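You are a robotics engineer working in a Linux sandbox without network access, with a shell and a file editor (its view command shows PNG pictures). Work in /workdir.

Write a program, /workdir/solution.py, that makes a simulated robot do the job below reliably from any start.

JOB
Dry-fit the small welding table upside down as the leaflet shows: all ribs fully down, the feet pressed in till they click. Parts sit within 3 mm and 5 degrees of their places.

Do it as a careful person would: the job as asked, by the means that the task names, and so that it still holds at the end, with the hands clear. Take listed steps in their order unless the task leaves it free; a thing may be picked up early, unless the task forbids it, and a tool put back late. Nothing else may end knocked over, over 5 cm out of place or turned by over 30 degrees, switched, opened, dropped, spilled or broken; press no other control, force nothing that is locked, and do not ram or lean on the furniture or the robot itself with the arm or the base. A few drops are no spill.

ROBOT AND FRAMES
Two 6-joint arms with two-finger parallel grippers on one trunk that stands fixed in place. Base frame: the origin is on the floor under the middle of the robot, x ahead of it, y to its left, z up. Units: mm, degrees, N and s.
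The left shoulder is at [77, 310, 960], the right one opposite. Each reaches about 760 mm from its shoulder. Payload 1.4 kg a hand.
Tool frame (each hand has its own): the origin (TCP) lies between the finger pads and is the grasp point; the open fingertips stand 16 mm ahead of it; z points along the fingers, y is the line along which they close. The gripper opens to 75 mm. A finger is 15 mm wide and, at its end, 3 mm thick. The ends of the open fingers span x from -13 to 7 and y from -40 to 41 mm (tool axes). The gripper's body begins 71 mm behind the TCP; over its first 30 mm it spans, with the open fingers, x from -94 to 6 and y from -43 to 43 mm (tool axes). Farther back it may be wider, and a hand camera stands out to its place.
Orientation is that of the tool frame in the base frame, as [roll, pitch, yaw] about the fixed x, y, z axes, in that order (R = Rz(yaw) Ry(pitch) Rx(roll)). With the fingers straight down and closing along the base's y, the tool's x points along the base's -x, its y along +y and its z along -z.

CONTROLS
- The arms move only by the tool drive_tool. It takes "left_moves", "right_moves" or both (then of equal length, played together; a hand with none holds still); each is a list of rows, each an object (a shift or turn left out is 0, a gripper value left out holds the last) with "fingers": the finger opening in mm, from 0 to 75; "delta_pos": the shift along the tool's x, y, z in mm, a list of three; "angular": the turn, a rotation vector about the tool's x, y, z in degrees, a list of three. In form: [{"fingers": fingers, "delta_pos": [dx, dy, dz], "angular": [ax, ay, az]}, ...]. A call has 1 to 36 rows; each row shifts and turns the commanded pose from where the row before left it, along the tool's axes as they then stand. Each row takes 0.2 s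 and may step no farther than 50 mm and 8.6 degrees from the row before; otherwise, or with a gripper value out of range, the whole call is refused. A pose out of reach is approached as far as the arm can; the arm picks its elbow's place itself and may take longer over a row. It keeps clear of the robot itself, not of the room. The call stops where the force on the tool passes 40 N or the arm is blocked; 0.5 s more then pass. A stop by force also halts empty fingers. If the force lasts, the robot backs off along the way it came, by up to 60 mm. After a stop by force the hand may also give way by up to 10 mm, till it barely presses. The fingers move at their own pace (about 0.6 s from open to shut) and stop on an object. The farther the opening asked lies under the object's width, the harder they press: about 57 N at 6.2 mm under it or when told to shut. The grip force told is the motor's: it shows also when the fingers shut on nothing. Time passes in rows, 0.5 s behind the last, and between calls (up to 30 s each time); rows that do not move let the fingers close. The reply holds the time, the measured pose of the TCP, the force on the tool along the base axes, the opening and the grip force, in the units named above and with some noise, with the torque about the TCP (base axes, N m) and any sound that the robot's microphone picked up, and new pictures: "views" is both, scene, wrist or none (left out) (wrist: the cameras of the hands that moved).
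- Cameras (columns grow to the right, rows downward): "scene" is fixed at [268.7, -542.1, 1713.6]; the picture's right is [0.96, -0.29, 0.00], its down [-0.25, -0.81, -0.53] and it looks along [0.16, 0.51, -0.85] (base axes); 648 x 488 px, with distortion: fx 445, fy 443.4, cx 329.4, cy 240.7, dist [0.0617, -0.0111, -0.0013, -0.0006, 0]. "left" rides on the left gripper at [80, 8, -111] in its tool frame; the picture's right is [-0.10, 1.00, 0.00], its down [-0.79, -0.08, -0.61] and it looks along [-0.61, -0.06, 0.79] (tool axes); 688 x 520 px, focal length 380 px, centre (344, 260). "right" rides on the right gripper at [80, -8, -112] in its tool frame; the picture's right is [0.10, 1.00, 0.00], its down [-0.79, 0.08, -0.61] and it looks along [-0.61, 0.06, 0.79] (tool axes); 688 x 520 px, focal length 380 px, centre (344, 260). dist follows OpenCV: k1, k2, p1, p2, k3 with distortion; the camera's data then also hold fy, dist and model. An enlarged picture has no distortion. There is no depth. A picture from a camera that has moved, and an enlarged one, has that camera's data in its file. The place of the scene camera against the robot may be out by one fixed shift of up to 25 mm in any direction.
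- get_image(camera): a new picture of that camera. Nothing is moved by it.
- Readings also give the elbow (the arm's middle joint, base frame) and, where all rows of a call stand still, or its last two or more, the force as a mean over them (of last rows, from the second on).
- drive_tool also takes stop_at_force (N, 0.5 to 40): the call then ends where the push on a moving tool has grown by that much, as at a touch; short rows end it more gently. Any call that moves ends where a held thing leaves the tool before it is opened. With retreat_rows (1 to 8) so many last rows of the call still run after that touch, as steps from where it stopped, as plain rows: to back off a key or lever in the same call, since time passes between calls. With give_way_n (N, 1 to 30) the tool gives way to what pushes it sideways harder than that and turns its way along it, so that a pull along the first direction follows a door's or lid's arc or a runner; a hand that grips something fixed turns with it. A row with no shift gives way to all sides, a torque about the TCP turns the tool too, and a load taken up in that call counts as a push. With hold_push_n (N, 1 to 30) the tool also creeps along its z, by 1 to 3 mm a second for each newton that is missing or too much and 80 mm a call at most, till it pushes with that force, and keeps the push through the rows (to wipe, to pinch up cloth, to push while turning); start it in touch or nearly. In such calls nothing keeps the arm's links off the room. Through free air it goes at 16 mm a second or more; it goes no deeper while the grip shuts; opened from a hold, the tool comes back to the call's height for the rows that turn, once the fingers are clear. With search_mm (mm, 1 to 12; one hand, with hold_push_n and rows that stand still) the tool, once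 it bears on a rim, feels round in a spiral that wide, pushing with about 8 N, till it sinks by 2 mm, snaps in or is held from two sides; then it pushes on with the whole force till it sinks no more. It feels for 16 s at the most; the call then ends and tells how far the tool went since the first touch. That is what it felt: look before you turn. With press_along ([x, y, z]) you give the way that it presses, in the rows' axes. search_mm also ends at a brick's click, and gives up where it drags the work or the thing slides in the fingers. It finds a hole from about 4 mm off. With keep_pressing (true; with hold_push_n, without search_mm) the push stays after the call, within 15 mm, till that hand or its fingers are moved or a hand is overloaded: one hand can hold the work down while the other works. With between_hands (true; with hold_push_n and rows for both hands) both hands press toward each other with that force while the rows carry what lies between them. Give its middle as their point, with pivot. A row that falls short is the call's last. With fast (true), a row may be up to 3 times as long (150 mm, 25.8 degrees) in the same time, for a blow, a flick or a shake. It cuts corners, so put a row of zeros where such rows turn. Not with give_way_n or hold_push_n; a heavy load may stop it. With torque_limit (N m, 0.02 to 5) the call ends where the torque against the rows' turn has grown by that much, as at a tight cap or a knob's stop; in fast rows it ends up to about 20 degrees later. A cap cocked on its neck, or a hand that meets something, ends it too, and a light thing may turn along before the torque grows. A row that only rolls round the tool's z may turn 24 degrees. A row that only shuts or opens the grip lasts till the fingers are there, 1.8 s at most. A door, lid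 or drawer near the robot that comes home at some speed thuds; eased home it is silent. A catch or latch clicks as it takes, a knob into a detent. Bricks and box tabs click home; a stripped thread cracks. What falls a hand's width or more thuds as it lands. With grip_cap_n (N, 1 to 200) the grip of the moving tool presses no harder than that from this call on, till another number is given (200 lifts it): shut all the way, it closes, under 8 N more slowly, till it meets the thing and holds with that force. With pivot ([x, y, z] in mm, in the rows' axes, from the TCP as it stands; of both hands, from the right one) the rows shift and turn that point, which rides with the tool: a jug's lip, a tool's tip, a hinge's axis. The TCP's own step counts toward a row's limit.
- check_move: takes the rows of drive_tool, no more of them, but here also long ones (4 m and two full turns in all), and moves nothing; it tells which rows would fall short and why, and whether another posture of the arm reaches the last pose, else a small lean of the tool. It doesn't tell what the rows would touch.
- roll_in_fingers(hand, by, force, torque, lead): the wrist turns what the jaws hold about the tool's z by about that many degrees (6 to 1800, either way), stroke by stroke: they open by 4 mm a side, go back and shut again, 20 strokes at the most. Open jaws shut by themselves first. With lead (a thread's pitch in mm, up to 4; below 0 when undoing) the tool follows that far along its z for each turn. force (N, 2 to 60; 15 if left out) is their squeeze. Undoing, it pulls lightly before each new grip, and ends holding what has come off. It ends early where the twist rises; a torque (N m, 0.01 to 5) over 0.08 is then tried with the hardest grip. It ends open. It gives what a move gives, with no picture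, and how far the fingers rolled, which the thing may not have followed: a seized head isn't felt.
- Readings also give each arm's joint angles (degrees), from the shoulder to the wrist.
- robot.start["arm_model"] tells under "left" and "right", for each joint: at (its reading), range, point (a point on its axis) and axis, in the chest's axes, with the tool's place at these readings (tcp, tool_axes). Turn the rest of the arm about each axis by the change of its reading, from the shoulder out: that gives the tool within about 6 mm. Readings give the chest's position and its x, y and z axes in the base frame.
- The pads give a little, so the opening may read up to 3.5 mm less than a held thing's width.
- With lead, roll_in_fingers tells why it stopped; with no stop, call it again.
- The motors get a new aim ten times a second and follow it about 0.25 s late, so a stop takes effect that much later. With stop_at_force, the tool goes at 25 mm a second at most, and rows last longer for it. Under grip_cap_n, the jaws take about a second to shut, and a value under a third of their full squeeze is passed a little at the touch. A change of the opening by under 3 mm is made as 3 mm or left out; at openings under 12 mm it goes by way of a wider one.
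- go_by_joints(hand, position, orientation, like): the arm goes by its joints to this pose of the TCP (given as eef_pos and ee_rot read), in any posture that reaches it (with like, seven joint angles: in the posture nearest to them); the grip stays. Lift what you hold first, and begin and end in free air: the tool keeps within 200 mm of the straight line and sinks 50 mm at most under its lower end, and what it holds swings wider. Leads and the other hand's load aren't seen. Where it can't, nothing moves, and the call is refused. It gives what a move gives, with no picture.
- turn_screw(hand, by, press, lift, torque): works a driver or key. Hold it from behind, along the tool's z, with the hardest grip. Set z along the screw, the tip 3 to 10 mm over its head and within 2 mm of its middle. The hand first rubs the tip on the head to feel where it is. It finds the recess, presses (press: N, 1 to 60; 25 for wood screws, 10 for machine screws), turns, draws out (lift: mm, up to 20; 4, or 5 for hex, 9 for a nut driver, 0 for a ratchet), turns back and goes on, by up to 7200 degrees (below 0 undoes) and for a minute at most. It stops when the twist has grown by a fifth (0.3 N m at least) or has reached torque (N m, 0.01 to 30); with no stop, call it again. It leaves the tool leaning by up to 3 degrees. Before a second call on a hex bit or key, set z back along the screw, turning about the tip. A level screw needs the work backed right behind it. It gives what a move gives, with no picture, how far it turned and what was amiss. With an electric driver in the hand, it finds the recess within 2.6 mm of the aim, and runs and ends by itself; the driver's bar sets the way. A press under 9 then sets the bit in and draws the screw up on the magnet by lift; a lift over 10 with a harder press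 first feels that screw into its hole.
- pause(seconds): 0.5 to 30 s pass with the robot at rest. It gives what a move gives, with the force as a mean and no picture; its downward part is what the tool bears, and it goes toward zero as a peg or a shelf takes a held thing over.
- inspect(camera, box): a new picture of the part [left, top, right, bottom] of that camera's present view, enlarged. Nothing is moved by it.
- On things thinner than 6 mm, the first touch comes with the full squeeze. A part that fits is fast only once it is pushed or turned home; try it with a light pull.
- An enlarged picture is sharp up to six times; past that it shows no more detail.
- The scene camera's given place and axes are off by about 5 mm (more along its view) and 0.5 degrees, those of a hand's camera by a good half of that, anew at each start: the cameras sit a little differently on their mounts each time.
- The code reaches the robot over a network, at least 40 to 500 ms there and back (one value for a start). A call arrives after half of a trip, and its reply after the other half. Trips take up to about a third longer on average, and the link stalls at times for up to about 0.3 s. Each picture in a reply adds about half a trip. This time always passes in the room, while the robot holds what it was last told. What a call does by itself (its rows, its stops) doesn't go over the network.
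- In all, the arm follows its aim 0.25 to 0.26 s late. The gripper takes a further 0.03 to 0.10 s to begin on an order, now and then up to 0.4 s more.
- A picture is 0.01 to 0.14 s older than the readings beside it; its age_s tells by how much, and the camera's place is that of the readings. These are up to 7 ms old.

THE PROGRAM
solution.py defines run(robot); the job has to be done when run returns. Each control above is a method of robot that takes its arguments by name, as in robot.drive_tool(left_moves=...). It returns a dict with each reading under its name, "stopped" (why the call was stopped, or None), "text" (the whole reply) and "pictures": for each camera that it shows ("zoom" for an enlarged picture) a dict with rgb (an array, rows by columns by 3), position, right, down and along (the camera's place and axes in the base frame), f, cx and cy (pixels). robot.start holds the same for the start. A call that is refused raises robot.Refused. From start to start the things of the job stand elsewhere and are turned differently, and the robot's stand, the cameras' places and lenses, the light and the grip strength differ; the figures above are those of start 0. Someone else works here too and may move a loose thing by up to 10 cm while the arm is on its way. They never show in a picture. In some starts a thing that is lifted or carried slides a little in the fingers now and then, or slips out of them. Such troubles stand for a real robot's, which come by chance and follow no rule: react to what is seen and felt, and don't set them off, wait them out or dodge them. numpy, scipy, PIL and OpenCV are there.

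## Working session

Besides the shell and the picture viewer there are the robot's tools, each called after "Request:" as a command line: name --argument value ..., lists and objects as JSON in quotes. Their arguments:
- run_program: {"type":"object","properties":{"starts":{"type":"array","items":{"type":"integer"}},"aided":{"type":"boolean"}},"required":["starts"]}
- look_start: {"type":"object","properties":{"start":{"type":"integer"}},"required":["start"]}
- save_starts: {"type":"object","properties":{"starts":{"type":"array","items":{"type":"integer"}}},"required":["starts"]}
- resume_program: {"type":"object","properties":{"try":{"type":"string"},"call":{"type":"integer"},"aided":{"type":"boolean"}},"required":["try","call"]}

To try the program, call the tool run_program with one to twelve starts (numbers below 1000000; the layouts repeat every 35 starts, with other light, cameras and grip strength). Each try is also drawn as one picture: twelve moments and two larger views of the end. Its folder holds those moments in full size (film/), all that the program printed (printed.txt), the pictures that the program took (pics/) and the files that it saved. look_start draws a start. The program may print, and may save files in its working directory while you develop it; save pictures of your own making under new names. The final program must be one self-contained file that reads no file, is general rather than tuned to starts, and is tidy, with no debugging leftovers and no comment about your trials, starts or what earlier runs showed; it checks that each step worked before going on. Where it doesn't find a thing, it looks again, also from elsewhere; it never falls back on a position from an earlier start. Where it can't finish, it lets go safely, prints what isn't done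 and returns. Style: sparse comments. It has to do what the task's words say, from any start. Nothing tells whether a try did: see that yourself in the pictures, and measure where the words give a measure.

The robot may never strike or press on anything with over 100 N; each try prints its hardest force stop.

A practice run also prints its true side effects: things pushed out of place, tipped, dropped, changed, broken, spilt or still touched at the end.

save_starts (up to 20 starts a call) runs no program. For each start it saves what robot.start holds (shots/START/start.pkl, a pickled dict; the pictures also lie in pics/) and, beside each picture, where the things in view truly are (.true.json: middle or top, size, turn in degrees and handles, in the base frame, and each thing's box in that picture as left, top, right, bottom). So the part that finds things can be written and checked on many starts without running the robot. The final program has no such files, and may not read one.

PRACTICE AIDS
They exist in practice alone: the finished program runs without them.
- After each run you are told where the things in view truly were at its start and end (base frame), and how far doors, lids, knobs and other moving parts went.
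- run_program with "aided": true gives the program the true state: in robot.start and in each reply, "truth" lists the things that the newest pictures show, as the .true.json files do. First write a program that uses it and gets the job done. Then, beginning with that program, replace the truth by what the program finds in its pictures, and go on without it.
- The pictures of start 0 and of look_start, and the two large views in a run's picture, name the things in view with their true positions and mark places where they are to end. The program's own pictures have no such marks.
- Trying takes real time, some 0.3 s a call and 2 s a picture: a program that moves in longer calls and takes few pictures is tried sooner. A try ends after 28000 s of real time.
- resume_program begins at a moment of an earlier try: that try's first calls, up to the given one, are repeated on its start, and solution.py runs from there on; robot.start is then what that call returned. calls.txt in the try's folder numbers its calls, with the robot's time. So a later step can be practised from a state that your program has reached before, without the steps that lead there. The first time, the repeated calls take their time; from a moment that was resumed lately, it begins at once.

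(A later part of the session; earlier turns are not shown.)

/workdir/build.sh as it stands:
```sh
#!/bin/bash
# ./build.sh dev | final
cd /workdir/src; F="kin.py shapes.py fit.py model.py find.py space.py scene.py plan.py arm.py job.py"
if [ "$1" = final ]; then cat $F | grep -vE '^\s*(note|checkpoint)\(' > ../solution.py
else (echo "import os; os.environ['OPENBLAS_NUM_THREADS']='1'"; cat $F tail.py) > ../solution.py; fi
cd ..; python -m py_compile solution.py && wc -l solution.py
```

```bash
cd /workdir; for s in 274 275 276 277 278 279 280 281 282 283 284 285; do echo == $s; grep -hE 'FORCED|TROUBLE|CRASH|SEEK' runs/058_start$s/log.txt | cut -c1-150; done; for s in 274 275 276 277 278 279 280 281 282 283 284 285; do echo == $s; grep -hE 'FORCED slide|seen|HOP' runs/058_start$s/log.txt | awk '/FORCED slide/{p=1} /HOP/{p=0} p' | cut -c1-70 | tr '\n' ';'; echo; done
```

```text
== 274
335 858 FORCED slide 7.59
362 937 FORCED slide 9.36
394 1022 FORCED slide 8.57
429 1114 FORCED slide 12.58
430 1116 FORCED leg [518.0 320.7 951.8]
433 1121 TROUBLE Lost leg slid
446 1166 SEEK leg 297.16 0.92 0 [529.4 279.3 754.9] 89.65 0.00
522 1410 TROUBLE Lost foot pick
536 1456 SEEK foot 89.06 0.82 0 [314.4 18.7 751.0] 2.26 0.91
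580 1586 FORCED foot [421.1 -43.9 837.5]
583 1590 TROUBLE Lost foot slid
596 1635 SEEK foot 76.53 0.80 1 [363.1 -89.5 754.0] 89.18 0.91
729 2020 FORCED foot [369.7 -332.0 815.9]
732 2025 TROUBLE Lost foot slid
745 2065 SEEK foot 47.08 0.68 0 [318.6 -350.1 754.9] 5.43 0.00
== 275
365 978 FORCED slide 7.63
366 983 FORCED leg [570.6 -82.6 880.6]
369 988 TROUBLE Lost leg slid
382 1025 SEEK leg 157.28 0.93 0 [560.6 -43.0 805.2] 89.72 0.00
468 1321 FORCED slide 18.90
503 1418 FORCED slide 7.81
== 276
80 189 TROUBLE Lost foot bring_plate
94 231 SEEK foot 88.98 0.77 0 [278.8 -71.4 751.3] 3.63 0.96
391 1005 FORCED cross [237.5 14.4 840.5]
394 1009 TROUBLE Lost cross slid
408 1054 SEEK cross 195.12 0.90 0 [235.3 14.9 768.3] 0.27 0.09
678 1745 FORCED foot [252.8 84.3 882.1]
681 1749 TROUBLE Lost foot slid
694 1791 SEEK foot 66.11 0.84 0 [250.2 82.3 875.4] 22.13 0.76
== 277
164 408 FORCED cross [451.9 -95.4 842.0]
167 412 TROUBLE Lost cross slid
180 453 SEEK cross 224.06 0.93 0 [450.5 -94.9 767.2] 0.20 0.07
403 1053 FORCED slide 9.65
432 1128 FORCED slide 9.71
533 1390 FORCED foot [505.4 58.8 905.1]
536 1394 TROUBLE Lost foot slid
549 1429 SEEK foot 109.64 0.87 0 [506.2 60.3 866.2] 0.46 0.89
631 1646 FORCED foot [430.9 -54.5 904.6]
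634 1650 TROUBLE Lost foot slid
647 1691 SEEK foot 34.12 0.76 0 [451.9 -123.3 759.8] 10.83 0.61
== 278
128 303 FORCED long [433.1 134.5 903.3]
131 307 TROUBLE Lost long slid
144 350 SEEK long 360.53 0.82 0 [433.0 186.2 815.7] 0.08 0.68
205 548 FORCED long [343.6 51.8 913.0]
208 552 TROUBLE Lost long slid
221 594 SEEK long 399.66 0.80 0 [344.5 69.0 778.7] 99.29 0.10
468 1266 FORCED slide 12.04
499 1350 FORCED slide 12.56
529 1428 FORCED slide 10.08
559 1507 FORCED slide 12.19
== 279
59 138 TROUBLE Lost long slid
72 185 SEEK long 266.22 0.75 0 [497.6 -39.9 769.1] 0.67 0.10
98 290 TROUBLE Lost long pick
111 332 SEEK long 432.24 0.78 0 [356.6 -419.9 744.1] 90.16 0.00
180 578 TROUBLE Lost long slid
194 623 SEEK long 475.20 0.89 0 [423.0 256.5 768.3] 89.90 0.00
457 1416 FORCED cross [452.0 -230.6 870.2]
460 1420 TROUBLE Lost cross slid
473 1466 SEEK cross 408.65 0.89 0 [472.4 -318.1 768.5] 89.87 0.00
554 1751 FORCED slide 13.04
610 1906 FORCED slide 8.40
636 1975 FORCED slide 17.01
== 280
164 394 FORCED long [429.5 -83.0 779.4]
167 398 TROUBLE Lost long slid
181 447 SEEK long 528.62 0.93 0 [425.5 -53.8 749.1] 90.25 0.00
311 841 FORCED cross [463.8 -101.6 886.2]
314 845 TROUBLE Lost cross slid
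328 893 SEEK cross 476.16 0.94 0 [481.0 -169.3 774.6] 105.37 0.00
484 1333 FORCED cross [409.2 -65.8 897.7]
487 1337 TROUBLE Lost cross slid
500 1384 SEEK cross 220.36 0.84 0 [451.7 -114.0 812.2] 0.15 0.00
538 1509 FORCED slide 13.56
576 1610 FORCED slide 16.17
605 1681 FORCED slide 8.90
633 1752 FORCED slide 8.16
701 1926 FORCED foot [514.5 -342.3 836.7]
704 1930 TROUBLE Lost foot slid
717 1973 SEEK foot 116.05 0.84 0 [442.0 -403.4 754.8] 87.85 0.92
== 281
289 718 FORCED cross [418.6 -264.9 840.5]
292 723 TROUBLE Lost cross slid
306 767 SEEK cross 487.33 0.95 0 [420.3 -289.7 770.2] 0.16 0.06
368 954 FORCED slide 16.90
398 1034 FORCED slide 12.80
429 1118 FORCED slide 7.52
463 1212 FORCED slide 17.39
571 1466 FORCED foot [305.9 -138.4 906.5]
574 1470 TROUBLE Lost foot slid
587 1509 SEEK foot 117.22 0.91 0 [306.2 -137.7 866.8] 0.53 0.97
== 282
107 280 FORCED long [505.2 143.9 980.3]
110 285 TROUBLE Lost long slid
124 332 SEEK long 97.56 0.73 7 [503.1 164.3 779.5] 50.95 0.00
384 1122 FORCED slide 8.98
462 1362 FORCED slide 15.42
492 1448 FORCED slide 8.58
== 283
123 302 FORCED long [416.0 11.6 827.4]
126 306 TROUBLE Lost long slid
140 352 SEEK long 404.56 0.83 0 [429.2 86.4 764.9] 18.11 0.22
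385 1011 FORCED slide 17.78
415 1093 FORCED slide 12.39
446 1174 FORCED slide 16.69
447 1176 FORCED leg [380.2 333.9 952.2]
450 1181 TROUBLE Lost leg slid
463 1225 SEEK leg 157.64 0.83 0 [379.0 375.8 802.2] 0.63 0.02
511 1380 FORCED slide 7.47
537 1452 TROUBLE Lost foot pick
552 1499 SEEK foot 95.71 0.81 0 [345.2 -366.3 752.8] 5.59 0.82
593 1624 FORCED foot [257.8 -326.8 771.5]
596 1628 TROUBLE Lost foot pick
609 1673 SEEK foot 95.97 0.79 0 [255.4 -326.2 752.4] 4.13 1.00
616 1720 FORCED foot [474.3 -138.7 907.0]
619 1725 TROUBLE Lost foot slid
632 1761 SEEK foot 11.06 0.93 0 [259.3 -43.2 854.6] 1.81 0.00
646 1831 SEEK foot 5.34 1.00 0 [312.2 78.4 876.5] 122.16 0.00
646 1831 TROUBLE Trouble('a part was not found') [<FrameSummary file solution.py, line 2064 in search>] 
694 1941 SEEK foot 107.35 0.85 0 [377.4 -171.5 752.9] 177.00 0.87
804 2266 FORCED foot [229.8 86.9 846.0]
807 2270 TROUBLE Lost foot stand_up
821 2316 SEEK foot 126.61 0.87 0 [219.7 82.5 751.9] 1.25 1.00
== 284
218 563 FORCED cross [431.5 -338.8 804.4]
221 568 TROUBLE Lost cross pick
235 617 SEEK cross 278.08 0.80 0 [426.4 -338.7 770.9] 0.20 0.00
385 1054 FORCED slide 17.27
418 1152 FORCED slide 18.84
452 1248 FORCED slide 11.18
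501 1405 FORCED slide 15.27
== 285
51 104 TROUBLE Trouble('a part is out of sight') [<FrameSummary file solution.py, line 2069 in check_end>] 
403 992 FORCED slide 15.69
429 1064 FORCED slide 8.34
460 1145 FORCED slide 13.42
461 1154 FORCED leg [311.9 52.3 880.5]
464 1158 TROUBLE Lost leg slid
477 1205 SEEK leg 58.17 0.88 0 [311.3 53.3 807.6] 0.81 0.05
545 1433 FORCED slide 7.01
== 274
335 858 FORCED slide 7.59;351 906 seen [-1.6 -0.4 0.1 0.2 1.1 -0.2];362 937 FORCED slide 9.36;383 992 seen [1.4 1.1 0.1 0.1 -0.0 0.6];394 1022 FORCED slide 8.57;417 1080 seen [-1.3 -0.0 9.5 -0.4 0.5 0.4];429 1114 FORCED slide 12.58;
== 275
365 978 FORCED slide 7.63;468 1321 FORCED slide 18.90;492 1387 seen [0.8 0.6 15.7 0.4 0.0 0.2];503 1418 FORCED slide 7.81;526 1479 seen [-0.5 -0.0 0.9 0.1 0.0 0.8];
== 276

== 277
403 1053 FORCED slide 9.65;421 1098 seen [0.5 1.0 0.8 -0.1 0.1 0.4];432 1128 FORCED slide 9.71;457 1196 seen [1.0 -0.2 11.4 -0.3 -0.5 0.0];
== 278
468 1266 FORCED slide 12.04;486 1310 seen [-0.3 1.4 0.1 0.6 0.1 0.0];499 1350 FORCED slide 12.56;517 1393 seen [0.4 0.7 1.1 0.1 -0.0 0.5];529 1428 FORCED slide 10.08;547 1474 seen [1.4 0.4 0.0 0.0 -0.3 0.2];559 1507 FORCED slide 12.19;581 1563 seen [0.1 -0.1 2.0 0.1 -0.1 0.9];
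== 279
554 1751 FORCED slide 13.04;571 1796 seen [-0.0 1.2 0.5 0.2 0.2 0.3];610 1906 FORCED slide 8.40;625 1941 seen [0.6 0.7 0.3 0.1 -0.1 0.3];636 1975 FORCED slide 17.01;657 2037 seen [0.2 0.1 1.5 0.1 -0.1 0.1];
== 280
538 1509 FORCED slide 13.56;565 1580 seen [1.1 0.5 14.4 0.0 -0.3 -0.1];576 1610 FORCED slide 16.17;593 1648 seen [-0.4 0.3 0.1 -0.1 -0.3 0.3];605 1681 FORCED slide 8.90;622 1721 seen [-0.5 0.4 0.7 0.2 0.5 0.2];633 1752 FORCED slide 8.16;653 1805 seen [-0.5 -0.4 0.5 -0.1 0.7 -0.4];
== 281
368 954 FORCED slide 16.90;385 998 seen [-0.4 -0.7 0.6 -0.2 0.4 -0.1];398 1034 FORCED slide 12.80;417 1083 seen [-0.3 0.8 -0.3 0.1 0.7 0.4];429 1118 FORCED slide 7.52;450 1175 seen [3.9 -0.8 1.0 -0.8 -1.7 -0.4];463 1212 FORCED slide 17.39;480 1254 seen [0.3 -0.7 0.2 -0.1 0.1 0.2];
== 282
384 1122 FORCED slide 8.98;404 1176 seen [-0.2 0.0 -0.1 -0.2 0.1 -0.3];462 1362 FORCED slide 15.42;480 1410 seen [-0.6 1.3 0.5 -0.1 0.4 0.5];492 1448 FORCED slide 8.58;510 1498 seen [-0.1 -0.7 1.5 -0.4 0.1 0.1];
== 283
385 1011 FORCED slide 17.78;403 1058 seen [2.6 1.3 1.0 0.4 -2.6 -0.1];415 1093 FORCED slide 12.39;434 1141 seen [0.3 0.3 0.6 -0.2 -0.4 0.2];446 1174 FORCED slide 16.69;511 1380 FORCED slide 7.47;529 1428 seen [-0.9 1.1 2.2 0.5 0.1 0.3];
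== 284
385 1054 FORCED slide 17.27;407 1119 seen [0.9 -0.1 19.6 -0.1 -1.3 0.2];418 1152 FORCED slide 18.84;441 1214 seen [0.4 0.6 11.7 -0.0 -0.5 0.8];452 1248 FORCED slide 11.18;474 1309 seen [2.7 0.0 9.1 -0.1 -1.1 0.4];501 1405 FORCED slide 15.27;525 1472 seen [1.2 0.4 -0.3 0.1 -0.1 -0.8];
== 285
403 992 FORCED slide 15.69;418 1031 seen [1.3 0.5 -0.2 -0.2 0.1 -0.8];429 1064 FORCED slide 8.34;448 1109 seen [0.3 0.7 0.4 0.3 -0.5 0.2];460 1145 FORCED slide 13.42;545 1433 FORCED slide 7.01;565 1485 seen [0.1 1.2 0.6 0.7 0.3 0.1];
```

```bash
cd /workdir && echo '{"most":20}' > conf.json && ./build.sh final && cmp solution.py final_v3.py; grep -nE 'note\(|CONF|traceback|checkpoint' solution.py; awk 'length>124' solution.py; python -m pyflakes solution.py 2>&1 | head; head -40 solution.py; grep -n '#' solution.py; ls runs | sed 's/.*start//' | sort -n | uniq | tr '\n' ' '
```

```text
2493 solution.py
python3.13: No module named pyflakes
from collections import Counter
from contextlib import suppress
from functools import lru_cache, partial
from itertools import permutations, product
from typing import NamedTuple

import cv2
import numpy as np
from scipy.fft import fft2, ifft2
from scipy.linalg import block_diag
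from scipy.sparse.csgraph import dijkstra
from scipy.spatial import cKDTree
from scipy.spatial.distance import cdist
from scipy.spatial.transform import Rotation as Rot


def rotm(w):
    return cv2.Rodrigues(np.radians(np.asarray(w, float)))[0]


def rotv(R):
    return Rot.from_matrix(R[:3, :3]).as_rotvec(degrees=True)


def frame(p=(0, 0, 0), w=(0, 0, 0)):
    T = np.eye(4)
    T[:3, :3] = rotm(w)
    T[:3, 3] = p
    return T


def spin(axis, angle):
    """Turns about x, y or z, for one angle or a stack of them."""
    a, i, j = np.radians(angle), (axis + 1) % 3, (axis + 2) % 3
    T = np.tile(np.eye(4), np.shape(a) + (1, 1))
    T[..., i, i] = T[..., j, j] = np.cos(a)
    T[..., j, i], T[..., i, j] = np.sin(a), -np.sin(a)
    return T


1884:    # Moving about
1950:    # Seeing
2118:    # Sliding the plate
2167:    # Picking and placing
2311:            if part.kind == 'leg' and 5 < height - way.depth < 25:  # it has slid down in the fingers
2374:    # The job
0 1 2 3 4 5 6 7 8 9 10 11 12 13 14 15 17 18 19 20 21 22 23 24 25 26 27 28 29 30 31 32 33 34 35 37 38 39 40 41 43 44 45 46 47 48 49 50 52 53 54 55 56 57 58 59 60 61 62 63 64 65 66 67 68 69 70 71 72 73 74 75 76 77 78 79 80 81 82 83 84 85 87 88 89 90 91 92 93 94 95 96 97 98 99 100 101 102 103 104 105 106 107 108 109 110 111 112 113 114 115 116 117 118 119 120 122 123 124 125 126 127 128 129 130 131 132 133 134 135 136 137 146 148 185 222 229 230 231 232 233 234 235 236 237 238 239 240 241 242 243 244 245 246 247 248 249 250 251 252 259 262 263 264 265 266 267 268 269 270 271 272 273 274 275 276 277 278 279 280 281 282 283 284 285 
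```

Request:
run_program --starts '[138,139,140,141,142,143,144,145,147,149,150,151]'

```text
start 138: the program ran to its end; ended at 1670 s after 616 calls; force stops 0; side effects: none; picture: runs/059_start138/film.png
truly, at the start (base frame, mm): slotted table plate middle [376.0, -98.0, 743.0], turned -139.0 degrees; long tabbed rib middle [425.0, 235.0, 773.0], turned 1.0 degrees; long tabbed rib middle [426.0, 199.0, 773.0], turned 1.0 degrees; long tabbed rib middle [426.0, 163.0, 773.0], turned 1.0 degrees; long tabbed rib middle [427.0, 127.0, 773.0], turned 1.0 degrees; short cross rib middle [510.0, -337.0, 770.0], turned -3.0 degrees; short cross rib middle [509.0, -373.0, 770.0], turned -3.0 degrees; short cross rib middle [507.0, -409.0, 770.0], turned -3.0 degrees; short cross rib middle [505.0, -445.0, 770.0], turned -3.0 degrees; short cross rib middle [504.0, -481.0, 770.0], turned -3.0 degrees; short cross rib middle [502.0, -517.0, 770.0], turned -3.0 degrees; square tube leg middle [234.0, 189.0, 800.0], turned -69.0 degrees; square tube leg middle [547.0, 318.0, 800.0], turned -176.0 degrees; square tube leg middle [308.0, 300.0, 800.0], turned 0.0 degrees; square tube leg middle [604.0, 16.0, 800.0], turned 54.0 degrees; push-in foot middle [365.0, -438.0, 752.0], turned 31.0 degrees
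truly, at the end (base frame, mm): slotted table plate middle [334.0, -68.0, 743.0], turned -95.0 degrees; long tabbed rib middle [383.0, -72.0, 765.0], turned -95.0 degrees; long tabbed rib middle [285.0, -64.0, 765.0], turned -95.0 degrees; long tabbed rib middle [249.0, -61.0, 765.0], turned -95.0 degrees; long tabbed rib middle [419.0, -75.0, 765.0], turned -95.0 degrees; short cross rib middle [337.0, -35.0, 768.0], turned -5.0 degrees; short cross rib middle [331.0, -100.0, 768.0], turned -5.0 degrees; short cross rib middle [345.0, 67.0, 768.0], turned -5.0 degrees; short cross rib middle [342.0, 31.0, 768.0], turned -5.0 degrees; short cross rib middle [326.0, -166.0, 768.0], turned -5.0 degrees; short cross rib middle [323.0, -202.0, 768.0], turned -5.0 degrees; square tube leg middle [410.0, 43.0, 806.0], turned -95.0 degrees; square tube leg middle [257.0, -178.0, 806.0], turned 85.0 degrees; square tube leg middle [277.0, 54.0, 806.0], turned -5.0 degrees; square tube leg middle [391.0, -190.0, 806.0], turned 85.0 degrees; push-in foot middle [410.0, 43.0, 866.0], turned 175.0 degrees
The table is dry-fitted.

start 139: the program ran to its end; ended at 1487 s after 602 calls; force stops 0; side effects: none; picture: runs/059_start139/film.png
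truly, at the start (base frame, mm): slotted table plate middle [426.0, -41.0, 743.0], turned -89.0 degrees; long tabbed rib middle [387.0, 267.0, 773.0], turned -6.0 degrees; long tabbed rib middle [383.0, 231.0, 773.0], turned -6.0 degrees; long tabbed rib middle [379.0, 195.0, 773.0], turned -6.0 degrees; long tabbed rib middle [375.0, 160.0, 773.0], turned -6.0 degrees; short cross rib middle [484.0, -271.0, 770.0], turned 16.0 degrees; short cross rib middle [494.0, -306.0, 770.0], turned 16.0 degrees; short cross rib middle [503.0, -341.0, 770.0], turned 16.0 degrees; short cross rib middle [513.0, -375.0, 770.0], turned 16.0 degrees; short cross rib middle [523.0, -410.0, 770.0], turned 16.0 degrees; short cross rib middle [532.0, -445.0, 770.0], turned 16.0 degrees; square tube leg middle [434.0, 351.0, 800.0], turned 108.0 degrees; square tube leg middle [483.0, 414.0, 800.0], turned -84.0 degrees; square tube leg middle [383.0, 371.0, 800.0], turned 97.0 degrees; square tube leg middle [607.0, 288.0, 800.0], turned -82.0 degrees; push-in foot middle [275.0, -480.0, 752.0], turned -1.0 degrees
truly, at the end (base frame, mm): slotted table plate middle [423.0, -40.0, 743.0], turned -88.0 degrees; long tabbed rib middle [338.0, -43.0, 765.0], turned -88.0 degrees; long tabbed rib middle [374.0, -42.0, 765.0], turned -88.0 degrees; long tabbed rib middle [472.0, -38.0, 765.0], turned -88.0 degrees; long tabbed rib middle [508.0, -37.0, 765.0], turned -88.0 degrees; short cross rib middle [421.0, -7.0, 768.0], turned 2.0 degrees; short cross rib middle [424.0, -73.0, 768.0], turned 2.0 degrees; short cross rib middle [418.0, 95.0, 768.0], turned 2.0 degrees; short cross rib middle [419.0, 59.0, 768.0], turned 2.0 degrees; short cross rib middle [426.0, -139.0,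 768.0], turned 2.0 degrees; short cross rib middle [428.0, -175.0, 768.0], turned 2.0 degrees; square tube leg middle [351.0, 75.0, 806.0], turned 92.0 degrees; square tube leg middle [360.0, -160.0, 806.0], turned -178.0 degrees; square tube leg middle [486.0, 79.0, 806.0], turned 92.0 degrees; square tube leg middle [494.0, -155.0, 806.0], turned -178.0 degrees; push-in foot middle [494.0, -155.0, 866.0], turned 92.0 degrees
The table is dry-fitted.

start 140: the program ran to its end; ended at 1762 s after 680 calls; force stops 0; side effects: none; picture: runs/059_start140/film.png
truly, at the start (base frame, mm): slotted table plate middle [494.0, -7.0, 743.0], turned -159.0 degrees; long tabbed rib middle [504.0, 297.0, 773.0], turned -3.0 degrees; long tabbed rib middle [502.0, 261.0, 773.0], turned -3.0 degrees; long tabbed rib middle [500.0, 225.0, 773.0], turned -3.0 degrees; long tabbed rib middle [498.0, 189.0, 773.0], turned -3.0 degrees; short cross rib middle [567.0, -210.0, 770.0], turned -1.0 degrees; short cross rib middle [567.0, -246.0, 770.0], turned -1.0 degrees; short cross rib middle [566.0, -282.0, 770.0], turned -1.0 degrees; short cross rib middle [566.0, -318.0, 770.0], turned -1.0 degrees; short cross rib middle [566.0, -354.0, 770.0], turned -1.0 degrees; short cross rib middle [565.0, -390.0, 770.0], turned -1.0 degrees; square tube leg middle [540.0, 405.0, 800.0], turned -153.0 degrees; square tube leg middle [402.0, 399.0, 800.0], turned 58.0 degrees; square tube leg middle [448.0, 510.0, 800.0], turned 64.0 degrees; square tube leg middle [390.0, 496.0, 800.0], turned 113.0 degrees; push-in foot middle [343.0, -293.0, 752.0], turned -155.0 degrees
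truly, at the end (base frame, mm): slotted table plate middle [433.0, -36.0, 743.0], turned 171.0 degrees; long tabbed rib middle [447.0, 48.0, 765.0], turned -9.0 degrees; long tabbed rib middle [441.0, 12.0, 765.0], turned -9.0 degrees; long tabbed rib middle [425.0, -85.0, 765.0], turned -9.0 degrees; long tabbed rib middle [419.0, -120.0, 765.0], turned -9.0 degrees; short cross rib middle [300.0, -15.0, 768.0], turned 81.0 degrees; short cross rib middle [335.0, -21.0, 768.0], turned 81.0 degrees; short cross rib middle [466.0, -42.0, 768.0], turned 81.0 degrees; short cross rib middle [401.0, -31.0, 768.0], turned 81.0 degrees; short cross rib middle [566.0, -58.0, 768.0], turned 81.0 degrees; short cross rib middle [531.0, -53.0, 768.0], turned 81.0 degrees; square tube leg middle [538.0, -122.0, 806.0], turned 171.0 degrees; square tube leg middle [560.0, 11.0, 806.0], turned -9.0 degrees; square tube leg middle [306.0, -83.0, 806.0], turned -99.0 degrees; square tube leg middle [328.0, 48.0, 806.0], turned 81.0 degrees; push-in foot middle [328.0, 48.0, 866.0], turned -9.0 degrees
The table is dry-fitted.

start 141: the program ran to its end; ended at 1610 s after 620 calls; force stops 0; side effects: none; picture: runs/059_start141/film.png
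truly, at the start (base frame, mm): slotted table plate middle [421.0, -62.0, 743.0], turned -176.0 degrees; long tabbed rib middle [423.0, 329.0, 773.0], turned -8.0 degrees; long tabbed rib middle [418.0, 293.0, 773.0], turned -8.0 degrees; long tabbed rib middle [414.0, 257.0, 773.0], turned -8.0 degrees; long tabbed rib middle [409.0, 221.0, 773.0], turned -8.0 degrees; short cross rib middle [417.0, -214.0, 770.0], turned 2.0 degrees; short cross rib middle [419.0, -250.0, 770.0], turned 2.0 degrees; short cross rib middle [420.0, -286.0, 770.0], turned 2.0 degrees; short cross rib middle [421.0, -322.0, 770.0], turned 2.0 degrees; short cross rib middle [423.0, -357.0, 770.0], turned 2.0 degrees; short cross rib middle [424.0, -393.0, 770.0], turned 2.0 degrees; square tube leg middle [303.0, 448.0, 800.0], turned -100.0 degrees; square tube leg middle [289.0, 139.0, 800.0], turned -22.0 degrees; square tube leg middle [231.0, 172.0, 800.0], turned -163.0 degrees; square tube leg middle [286.0, 534.0, 800.0], turned -6.0 degrees; push-in foot middle [229.0, 102.0, 752.0], turned 137.0 degrees
truly, at the end (base frame, mm): slotted table plate middle [419.0, -60.0, 743.0], turned -176.0 degrees; long tabbed rib middle [413.0, 25.0, 765.0], turned 4.0 degrees; long tabbed rib middle [416.0, -11.0, 765.0], turned 4.0 degrees; long tabbed rib middle [422.0, -109.0, 765.0], turned 4.0 degrees; long tabbed rib middle [424.0, -145.0, 765.0], turned 4.0 degrees; short cross rib middle [452.0, -58.0, 768.0], turned 94.0 degrees; short cross rib middle [553.0, -51.0, 768.0], turned 94.0 degrees; short cross rib middle [386.0, -62.0, 768.0], turned 94.0 degrees; short cross rib middle [320.0, -66.0, 768.0], turned 94.0 degrees; short cross rib middle [284.0, -68.0, 768.0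], turned 94.0 degrees; short cross rib middle [517.0, -54.0, 768.0], turned 94.0 degrees; square tube leg middle [298.0, 0.0, 806.0], turned -176.0 degrees; square tube leg middle [540.0, -120.0, 806.0], turned -86.0 degrees; square tube leg middle [306.0, -135.0, 806.0], turned -176.0 degrees; square tube leg middle [531.0, 14.0, 806.0], turned 4.0 degrees; push-in foot middle [298.0, 0.0, 866.0], turned -86.0 degrees
The table is dry-fitted.

start 142: the program ran to its end; ended at 1691 s after 625 calls; force stops 0; side effects: none; picture: runs/059_start142/film.png
truly, at the start (base frame, mm): slotted table plate middle [425.0, -123.0, 743.0], turned 168.0 degrees; long tabbed rib middle [507.0, 244.0, 773.0], turned -3.0 degrees; long tabbed rib middle [505.0, 208.0, 773.0], turned -3.0 degrees; long tabbed rib middle [503.0, 172.0, 773.0], turned -3.0 degrees; long tabbed rib middle [502.0, 136.0, 773.0], turned -3.0 degrees; short cross rib middle [479.0, -320.0, 770.0], turned -16.0 degrees; short cross rib middle [469.0, -355.0, 770.0], turned -16.0 degrees; short cross rib middle [459.0, -389.0, 770.0], turned -16.0 degrees; short cross rib middle [449.0, -424.0, 770.0], turned -16.0 degrees; short cross rib middle [438.0, -458.0, 770.0], turned -16.0 degrees; short cross rib middle [428.0, -493.0, 770.0], turned -16.0 degrees; square tube leg middle [355.0, 301.0, 800.0], turned -39.0 degrees; square tube leg middle [575.0, 41.0, 800.0], turned -84.0 degrees; square tube leg middle [316.0, 385.0, 800.0], turned -84.0 degrees; square tube leg middle [280.0, 285.0, 800.0], turned -50.0 degrees; push-in foot middle [285.0, -527.0, 752.0], turned -144.0 degrees
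truly, at the end (base frame, mm): slotted table plate middle [424.0, -121.0, 743.0], turned 167.0 degrees; long tabbed rib middle [443.0, -38.0, 765.0], turned -13.0 degrees; long tabbed rib middle [435.0, -73.0, 765.0], turned -13.0 degrees; long tabbed rib middle [414.0, -169.0, 765.0], turned -13.0 degrees; long tabbed rib middle [406.0, -204.0, 765.0], turned -13.0 degrees; short cross rib middle [293.0, -92.0, 768.0], turned 77.0 degrees; short cross rib middle [327.0, -99.0, 768.0], turned 78.0 degrees; short cross rib middle [521.0, -143.0, 768.0], turned 77.0 degrees; short cross rib middle [457.0, -128.0, 768.0], turned 77.0 degrees; short cross rib middle [392.0, -114.0, 768.0], turned 77.0 degrees; short cross rib middle [556.0, -151.0, 768.0], turned 77.0 degrees; square tube leg middle [524.0, -212.0, 806.0], turned -103.0 degrees; square tube leg middle [553.0, -81.0, 806.0], turned -103.0 degrees; square tube leg middle [324.0, -30.0, 806.0], turned -13.0 degrees; square tube leg middle [295.0, -161.0, 806.0], turned -103.0 degrees; push-in foot middle [524.0, -212.0, 866.0], turned -103.0 degrees
The table is dry-fitted.

start 143: the program ran to its end; ended at 1841 s after 646 calls; force stops 0; side effects: none; picture: runs/059_start143/film.png
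truly, at the start (base frame, mm): slotted table plate middle [438.0, -8.0, 743.0], turned 4.0 degrees; long tabbed rib middle [427.0, 281.0, 773.0], turned 24.0 degrees; long tabbed rib middle [441.0, 248.0, 773.0], turned 24.0 degrees; long tabbed rib middle [456.0, 215.0, 773.0], turned 24.0 degrees; long tabbed rib middle [470.0, 182.0, 773.0], turned 24.0 degrees; short cross rib middle [488.0, -242.0, 770.0], turned -2.0 degrees; short cross rib middle [486.0, -278.0, 770.0], turned -2.0 degrees; short cross rib middle [485.0, -314.0, 770.0], turned -2.0 degrees; short cross rib middle [484.0, -350.0, 770.0], turned -2.0 degrees; short cross rib middle [483.0, -386.0, 770.0], turned -2.0 degrees; short cross rib middle [482.0, -422.0, 770.0], turned -2.0 degrees; square tube leg middle [371.0, 482.0, 800.0], turned 94.0 degrees; square tube leg middle [570.0, 386.0, 800.0], turned 105.0 degrees; square tube leg middle [306.0, 388.0, 800.0], turned 80.0 degrees; square tube leg middle [402.0, 385.0, 800.0], turned -79.0 degrees; push-in foot middle [241.0, 81.0, 752.0], turned -139.0 degrees
truly, at the end (base frame, mm): slotted table plate middle [398.0, -36.0, 743.0], turned -25.0 degrees; long tabbed rib middle [435.0, 41.0, 765.0], turned -26.0 degrees; long tabbed rib middle [419.0, 9.0, 765.0], turned -26.0 degrees; long tabbed rib middle [377.0, -80.0, 765.0], turned -26.0 degrees; long tabbed rib middle [362.0, -112.0, 765.0], turned -26.0 degrees; short cross rib middle [520.0, -94.0, 768.0], turned 65.0 degrees; short cross rib middle [369.0, -21.0, 768.0], turned 65.0 degrees; short cross rib middle [428.0, -50.0, 768.0], turned 65.0 degrees; short cross rib middle [488.0, -78.0, 768.0], turned 64.0 degrees; short cross rib middle [309.0, 7.0, 768.0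], turned 65.0 degrees; short cross rib middle [276.0, 23.0, 768.0], turned 65.0 degrees; square tube leg middle [532.0, -26.0, 806.0], turned 64.0 degrees; square tube leg middle [264.0, -46.0, 806.0], turned 65.0 degrees; square tube leg middle [474.0, -147.0, 806.0], turned -26.0 degrees; square tube leg middle [321.0, 76.0, 806.0], turned -115.0 degrees; push-in foot middle [264.0, -46.0, 866.0], turned -115.0 degrees
The table is dry-fitted.

start 144: the program ran to its end; ended at 1990 s after 794 calls; force stops 0; side effects: none; picture: runs/059_start144/film.png
truly, at the start (base frame, mm): slotted table plate middle [494.0, -72.0, 743.0], turned 177.0 degrees; long tabbed rib middle [455.0, 216.0, 773.0], turned 0.0 degrees; long tabbed rib middle [455.0, 180.0, 773.0], turned 0.0 degrees; long tabbed rib middle [455.0, 144.0, 773.0], turned 0.0 degrees; long tabbed rib middle [455.0, 108.0, 773.0], turned 0.0 degrees; short cross rib middle [430.0, -296.0, 770.0], turned 2.0 degrees; short cross rib middle [431.0, -332.0, 770.0], turned 2.0 degrees; short cross rib middle [432.0, -368.0, 770.0], turned 2.0 degrees; short cross rib middle [434.0, -404.0, 770.0], turned 2.0 degrees; short cross rib middle [435.0, -440.0, 770.0], turned 2.0 degrees; short cross rib middle [436.0, -476.0, 770.0], turned 2.0 degrees; square tube leg middle [313.0, 286.0, 800.0], turned -13.0 degrees; square tube leg middle [533.0, 355.0, 800.0], turned -132.0 degrees; square tube leg middle [715.0, 167.0, 800.0], turned 160.0 degrees; square tube leg middle [696.0, 279.0, 800.0], turned -135.0 degrees; push-in foot middle [392.0, -232.0, 752.0], turned -98.0 degrees
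truly, at the end (base frame, mm): slotted table plate middle [370.0, -41.0, 743.0], turned 177.0 degrees; long tabbed rib middle [373.0, 43.0, 765.0], turned -3.0 degrees; long tabbed rib middle [372.0, 7.0, 765.0], turned -3.0 degrees; long tabbed rib middle [367.0, -91.0, 765.0], turned -3.0 degrees; long tabbed rib middle [365.0, -127.0, 765.0], turned -3.0 degrees; short cross rib middle [402.0, -44.0, 768.0], turned 87.0 degrees; short cross rib middle [336.0, -40.0, 768.0], turned 87.0 degrees; short cross rib middle [468.0, -47.0, 768.0], turned 87.0 degrees; short cross rib middle [504.0, -48.0, 768.0], turned 87.0 degrees; short cross rib middle [270.0, -37.0, 768.0], turned 87.0 degrees; short cross rib middle [234.0, -35.0, 768.0], turned 87.0 degrees; square tube leg middle [483.0, -115.0, 806.0], turned -93.0 degrees; square tube leg middle [490.0, 19.0, 806.0], turned 177.0 degrees; square tube leg middle [255.0, 31.0, 806.0], turned 87.0 degrees; square tube leg middle [249.0, -103.0, 806.0], turned -93.0 degrees; push-in foot middle [490.0, 19.0, 866.0], turned 177.0 degrees
The table is dry-fitted.

start 145: the program ran to its end; ended at 1788 s after 694 calls; force stops 0; side effects: none; picture: runs/059_start145/film.png
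truly, at the start (base frame, mm): slotted table plate middle [540.0, 7.0, 743.0], turned 38.0 degrees; long tabbed rib middle [465.0, 335.0, 773.0], turned -2.0 degrees; long tabbed rib middle [464.0, 300.0, 773.0], turned -2.0 degrees; long tabbed rib middle [462.0, 264.0, 773.0], turned -2.0 degrees; long tabbed rib middle [461.0, 228.0, 773.0], turned -2.0 degrees; short cross rib middle [566.0, -242.0, 770.0], turned 8.0 degrees; short cross rib middle [571.0, -277.0, 770.0], turned 8.0 degrees; short cross rib middle [575.0, -313.0, 770.0], turned 8.0 degrees; short cross rib middle [580.0, -349.0, 770.0], turned 8.0 degrees; short cross rib middle [585.0, -384.0, 770.0], turned 8.0 degrees; short cross rib middle [590.0, -420.0, 770.0], turned 8.0 degrees; square tube leg middle [592.0, 417.0, 800.0], turned -130.0 degrees; square tube leg middle [776.0, 294.0, 800.0], turned 97.0 degrees; square tube leg middle [502.0, 446.0, 800.0], turned 15.0 degrees; square tube leg middle [709.0, 399.0, 800.0], turned 153.0 degrees; push-in foot middle [324.0, 136.0, 752.0], turned -30.0 degrees
truly, at the end (base frame, mm): slotted table plate middle [420.0, -21.0, 743.0], turned -6.0 degrees; long tabbed rib middle [425.0, 28.0, 765.0], turned -6.0 degrees; long tabbed rib middle [428.0, 63.0, 765.0], turned -6.0 degrees; long tabbed rib middle [415.0, -70.0, 765.0], turned -6.0 degrees; long tabbed rib middle [412.0, -106.0, 765.0], turned -6.0 degrees; short cross rib middle [453.0, -25.0, 768.0], turned 84.0 degrees; short cross rib middle [387.0, -18.0, 768.0], turned 84.0 degrees; short cross rib middle [555.0, -35.0, 768.0], turned 84.0 degrees; short cross rib middle [519.0, -31.0, 768.0], turned 84.0 degrees; short cross rib middle [322.0, -12.0, 768.0], turned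 84.0 degrees; short cross rib middle [286.0, -8.0, 768.0], turned 84.0 degrees; square tube leg middle [530.0, -99.0, 806.0], turned 174.0 degrees; square tube leg middle [297.0, -76.0, 806.0], turned 174.0 degrees; square tube leg middle [544.0, 34.0, 806.0], turned -6.0 degrees; square tube leg middle [310.0, 57.0, 806.0], turned 84.0 degrees; push-in foot middle [544.0, 34.0, 866.0], turned 84.0 degrees
The table is dry-fitted.

start 147: the program ran to its end; ended at 1559 s after 598 calls; force stops 0; side effects: none; picture: runs/059_start147/film.png
truly, at the start (base frame, mm): slotted table plate middle [443.0, -20.0, 743.0], turned -85.0 degrees; long tabbed rib middle [506.0, 359.0, 773.0], turned -7.0 degrees; long tabbed rib middle [501.0, 323.0, 773.0], turned -7.0 degrees; long tabbed rib middle [497.0, 287.0, 773.0], turned -7.0 degrees; long tabbed rib middle [492.0, 252.0, 773.0], turned -7.0 degrees; short cross rib middle [494.0, -224.0, 770.0], turned 3.0 degrees; short cross rib middle [495.0, -260.0, 770.0], turned 3.0 degrees; short cross rib middle [497.0, -296.0, 770.0], turned 3.0 degrees; short cross rib middle [499.0, -332.0, 770.0], turned 3.0 degrees; short cross rib middle [501.0, -368.0, 770.0], turned 3.0 degrees; short cross rib middle [503.0, -403.0, 770.0], turned 3.0 degrees; square tube leg middle [520.0, 476.0, 800.0], turned 11.0 degrees; square tube leg middle [373.0, 182.0, 800.0], turned 168.0 degrees; square tube leg middle [428.0, 490.0, 800.0], turned 6.0 degrees; square tube leg middle [656.0, 88.0, 800.0], turned 12.0 degrees; push-in foot middle [272.0, 23.0, 752.0], turned -41.0 degrees
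truly, at the end (base frame, mm): slotted table plate middle [441.0, -20.0, 743.0], turned -85.0 degrees; long tabbed rib middle [356.0, -27.0, 765.0], turned -85.0 degrees; long tabbed rib middle [392.0, -24.0, 765.0], turned -85.0 degrees; long tabbed rib middle [490.0, -15.0, 765.0], turned -85.0 degrees; long tabbed rib middle [526.0, -12.0, 765.0], turned -85.0 degrees; short cross rib middle [452.0, -154.0, 768.0], turned 5.0 degrees; short cross rib middle [438.0, 14.0, 768.0], turned 5.0 degrees; short cross rib middle [444.0, -52.0, 768.0], turned 5.0 degrees; short cross rib middle [449.0, -118.0, 768.0], turned 5.0 degrees; short cross rib middle [432.0, 79.0, 768.0], turned 5.0 degrees; short cross rib middle [429.0, 115.0, 768.0], turned 5.0 degrees; square tube leg middle [384.0, -142.0, 806.0], turned -85.0 degrees; square tube leg middle [518.0, -131.0, 806.0], turned 95.0 degrees; square tube leg middle [498.0, 103.0, 806.0], turned 4.0 degrees; square tube leg middle [364.0, 91.0, 806.0], turned -85.0 degrees; push-in foot middle [364.0, 91.0, 866.0], turned -85.0 degrees
The table is dry-fitted.

start 149: the program ran to its end; ended at 1906 s after 707 calls; force stops 0; side effects: none; picture: runs/059_start149/film.png
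truly, at the start (base frame, mm): slotted table plate middle [442.0, -16.0, 743.0], turned -85.0 degrees; long tabbed rib middle [408.0, 301.0, 773.0], turned 8.0 degrees; long tabbed rib middle [413.0, 266.0, 773.0], turned 8.0 degrees; long tabbed rib middle [418.0, 230.0, 773.0], turned 8.0 degrees; long tabbed rib middle [423.0, 194.0, 773.0], turned 8.0 degrees; short cross rib middle [460.0, -210.0, 770.0], turned 0.0 degrees; short cross rib middle [460.0, -246.0, 770.0], turned 0.0 degrees; short cross rib middle [460.0, -282.0, 770.0], turned 0.0 degrees; short cross rib middle [460.0, -318.0, 770.0], turned 0.0 degrees; short cross rib middle [460.0, -354.0, 770.0], turned 0.0 degrees; short cross rib middle [460.0, -390.0, 770.0], turned 0.0 degrees; square tube leg middle [564.0, 388.0, 800.0], turned 43.0 degrees; square tube leg middle [214.0, 291.0, 800.0], turned -109.0 degrees; square tube leg middle [390.0, 481.0, 800.0], turned 64.0 degrees; square tube leg middle [257.0, 435.0, 800.0], turned 138.0 degrees; push-in foot middle [302.0, -408.0, 752.0], turned 12.0 degrees
truly, at the end (base frame, mm): slotted table plate middle [439.0, -16.0, 743.0], turned -85.0 degrees; long tabbed rib middle [390.0, -20.0, 765.0], turned -85.0 degrees; long tabbed rib middle [354.0, -23.0, 765.0], turned -85.0 degrees; long tabbed rib middle [488.0, -12.0, 765.0], turned -85.0 degrees; long tabbed rib middle [524.0, -9.0, 765.0], turned -85.0 degrees; short cross rib middle [447.0, -115.0, 768.0], turned 4.0 degrees; short cross rib middle [449.0, -151.0, 768.0], turned 5.0 degrees; short cross rib middle [441.0, -49.0, 768.0], turned 5.0 degrees; short cross rib middle [436.0, 17.0, 768.0], turned 5.0 degrees; short cross rib middle [428.0, 119.0, 768.0],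 turned 4.0 degrees; short cross rib middle [431.0, 83.0, 768.0], turned 5.0 degrees; square tube leg middle [515.0, -128.0, 806.0], turned -85.0 degrees; square tube leg middle [362.0, 95.0, 806.0], turned 95.0 degrees; square tube leg middle [382.0, -138.0, 806.0], turned -86.0 degrees; square tube leg middle [496.0, 107.0, 806.0], turned -176.0 degrees; push-in foot middle [515.0, -128.0, 866.0], turned 95.0 degrees
The table is dry-fitted.

start 150: the program ran to its end; ended at 1752 s after 608 calls; force stops 0; side effects: none; picture: runs/059_start150/film.png
truly, at the start (base frame, mm): slotted table plate middle [444.0, -46.0, 743.0], turned -6.0 degrees; long tabbed rib middle [444.0, 307.0, 773.0], turned -1.0 degrees; long tabbed rib middle [444.0, 271.0, 773.0], turned -1.0 degrees; long tabbed rib middle [443.0, 235.0, 773.0], turned -1.0 degrees; long tabbed rib middle [443.0, 199.0, 773.0], turned -1.0 degrees; short cross rib middle [552.0, -241.0, 770.0], turned -14.0 degrees; short cross rib middle [543.0, -276.0, 770.0], turned -14.0 degrees; short cross rib middle [535.0, -311.0, 770.0], turned -14.0 degrees; short cross rib middle [526.0, -346.0, 770.0], turned -14.0 degrees; short cross rib middle [517.0, -381.0, 770.0], turned -14.0 degrees; short cross rib middle [508.0, -416.0, 770.0], turned -14.0 degrees; square tube leg middle [281.0, 386.0, 800.0], turned -78.0 degrees; square tube leg middle [407.0, 138.0, 800.0], turned 43.0 degrees; square tube leg middle [494.0, 125.0, 800.0], turned -97.0 degrees; square tube leg middle [494.0, 411.0, 800.0], turned -156.0 degrees; push-in foot middle [319.0, -368.0, 752.0], turned 169.0 degrees
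truly, at the end (base frame, mm): slotted table plate middle [443.0, -44.0, 743.0], turned -6.0 degrees; long tabbed rib middle [449.0, 5.0, 765.0], turned -6.0 degrees; long tabbed rib middle [452.0, 40.0, 765.0], turned -6.0 degrees; long tabbed rib middle [438.0, -93.0, 765.0], turned -6.0 degrees; long tabbed rib middle [434.0, -129.0, 765.0], turned -6.0 degrees; short cross rib middle [309.0, -30.0, 768.0], turned 84.0 degrees; short cross rib middle [345.0, -34.0, 768.0], turned 84.0 degrees; short cross rib middle [541.0, -55.0, 768.0], turned 84.0 degrees; short cross rib middle [578.0, -59.0, 768.0], turned 84.0 degrees; short cross rib middle [410.0, -41.0, 768.0], turned 84.0 degrees; short cross rib middle [476.0, -48.0, 768.0], turned 84.0 degrees; square tube leg middle [334.0, 35.0, 806.0], turned 84.0 degrees; square tube leg middle [552.0, -124.0, 806.0], turned -6.0 degrees; square tube leg middle [319.0, -98.0, 806.0], turned 174.0 degrees; square tube leg middle [567.0, 9.0, 806.0], turned 174.0 degrees; push-in foot middle [319.0, -98.0, 866.0], turned -6.0 degrees
The table is dry-fitted.

start 151: the program ran to its end; ended at 1497 s after 620 calls; force stops 0; side effects: none; picture: runs/059_start151/film.png
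truly, at the start (base frame, mm): slotted table plate middle [436.0, -95.0, 743.0], turned 76.0 degrees; long tabbed rib middle [454.0, 224.0, 773.0], turned -1.0 degrees; long tabbed rib middle [453.0, 188.0, 773.0], turned -1.0 degrees; long tabbed rib middle [453.0, 152.0, 773.0], turned -1.0 degrees; long tabbed rib middle [453.0, 116.0, 773.0], turned -1.0 degrees; short cross rib middle [518.0, -316.0, 770.0], turned 10.0 degrees; short cross rib middle [524.0, -352.0, 770.0], turned 10.0 degrees; short cross rib middle [531.0, -387.0, 770.0], turned 10.0 degrees; short cross rib middle [537.0, -422.0, 770.0], turned 10.0 degrees; short cross rib middle [543.0, -458.0, 770.0], turned 10.0 degrees; short cross rib middle [550.0, -493.0, 770.0], turned 10.0 degrees; square tube leg middle [321.0, 316.0, 800.0], turned -25.0 degrees; square tube leg middle [447.0, 311.0, 800.0], turned -148.0 degrees; square tube leg middle [517.0, 329.0, 800.0], turned 141.0 degrees; square tube leg middle [629.0, 286.0, 800.0], turned 176.0 degrees; push-in foot middle [290.0, -318.0, 752.0], turned -93.0 degrees
truly, at the end (base frame, mm): slotted table plate middle [331.0, -91.0, 743.0], turned 92.0 degrees; long tabbed rib middle [416.0, -88.0, 765.0], turned -88.0 degrees; long tabbed rib middle [380.0, -89.0, 765.0], turned -88.0 degrees; long tabbed rib middle [282.0, -92.0, 765.0], turned -88.0 degrees; long tabbed rib middle [246.0, -94.0, 765.0], turned -88.0 degrees; short cross rib middle [332.0, -124.0, 768.0], turned 2.0 degrees; short cross rib middle [330.0, -58.0, 768.0], turned 2.0 degrees; short cross rib middle [335.0, -226.0, 768.0], turned 2.0 degrees; short cross rib middle [334.0, -190.0, 768.0], turned 2.0 degrees; short cross rib middle [327.0, 8.0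, 768.0], turned 2.0 degrees; short cross rib middle [326.0, 44.0, 768.0], turned 2.0 degrees; square tube leg middle [394.0, 28.0, 806.0], turned -88.0 degrees; square tube leg middle [402.0, -205.0, 806.0], turned 92.0 degrees; square tube leg middle [268.0, -210.0, 806.0], turned 92.0 degrees; square tube leg middle [260.0, 24.0, 806.0], turned 94.0 degrees; push-in foot middle [268.0, -210.0, 866.0], turned -178.0 degrees
The table is dry-fitted.
```

```bash
cd /workdir && cat endm.py && python endm.py 59; ls runs/059_start144 runs/059_start144/film | head -40; head -5 runs/059_start144/calls.txt; for s in 138 139 140 141 142 143 144 145 147 149 150 151; do echo "$s: $(grep -ciE 'left the tool|thud' runs/059_start$s/calls.txt) pics $(ls runs/059_start$s/pics | grep -c png) joints $(grep -c go_by_joints runs/059_start$s/calls.txt)"; done
```

```text
import sys,glob,cv2,numpy as np,os
n=int(sys.argv[1]); ims=[]
for d in sorted(glob.glob(f'runs/{n:03d}_start*')):
    f=sorted(glob.glob(d+'/film/*.png'))[-1]; im=cv2.imread(f); h,w=im.shape[:2]
    c=im[int(.2*h):int(.75*h),int(.32*w):int(.78*w)]; c=cv2.resize(c,(400,360),interpolation=cv2.INTER_CUBIC); c=cv2.convertScaleAbs(c,alpha=1.35)
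    cv2.putText(c,d.split('_')[-1],(4,16),0,.55,(0,255,255),1); ims.append(c)
while len(ims)%4: ims.append(0*ims[0])
cv2.imwrite('/tmp/end.png',np.vstack([np.hstack(ims[i:i+4]) for i in range(0,len(ims),4)])); print(w,h)
640 400
runs/059_start144:
calls.txt
film
film.png
pics
printed.txt
solution.py

runs/059_start144/film:
00_0s.png
01_55s.png
02_116s.png
03_183s.png
04_296s.png
05_488s.png
06_685s.png
07_894s.png
08_1103s.png
09_1369s.png
10_1693s.png
11_1990s.png
1 0.8 s go_by_joints
2 1.7 s go_by_joints
3 5.9 s drive_tool
4 9.2 s drive_tool
5 10.2 s drive_tool
138: 0 pics 198 joints 2
139: 0 pics 201 joints 3
140: 0 pics 222 joints 6
141: 0 pics 202 joints 7
142: 0 pics 209 joints 4
143: 0 pics 215 joints 6
144: 0 pics 263 joints 9
145: 0 pics 220 joints 10
147: 0 pics 205 joints 2
149: 0 pics 236 joints 4
150: 0 pics 196 joints 6
151: 0 pics 198 joints 2
```

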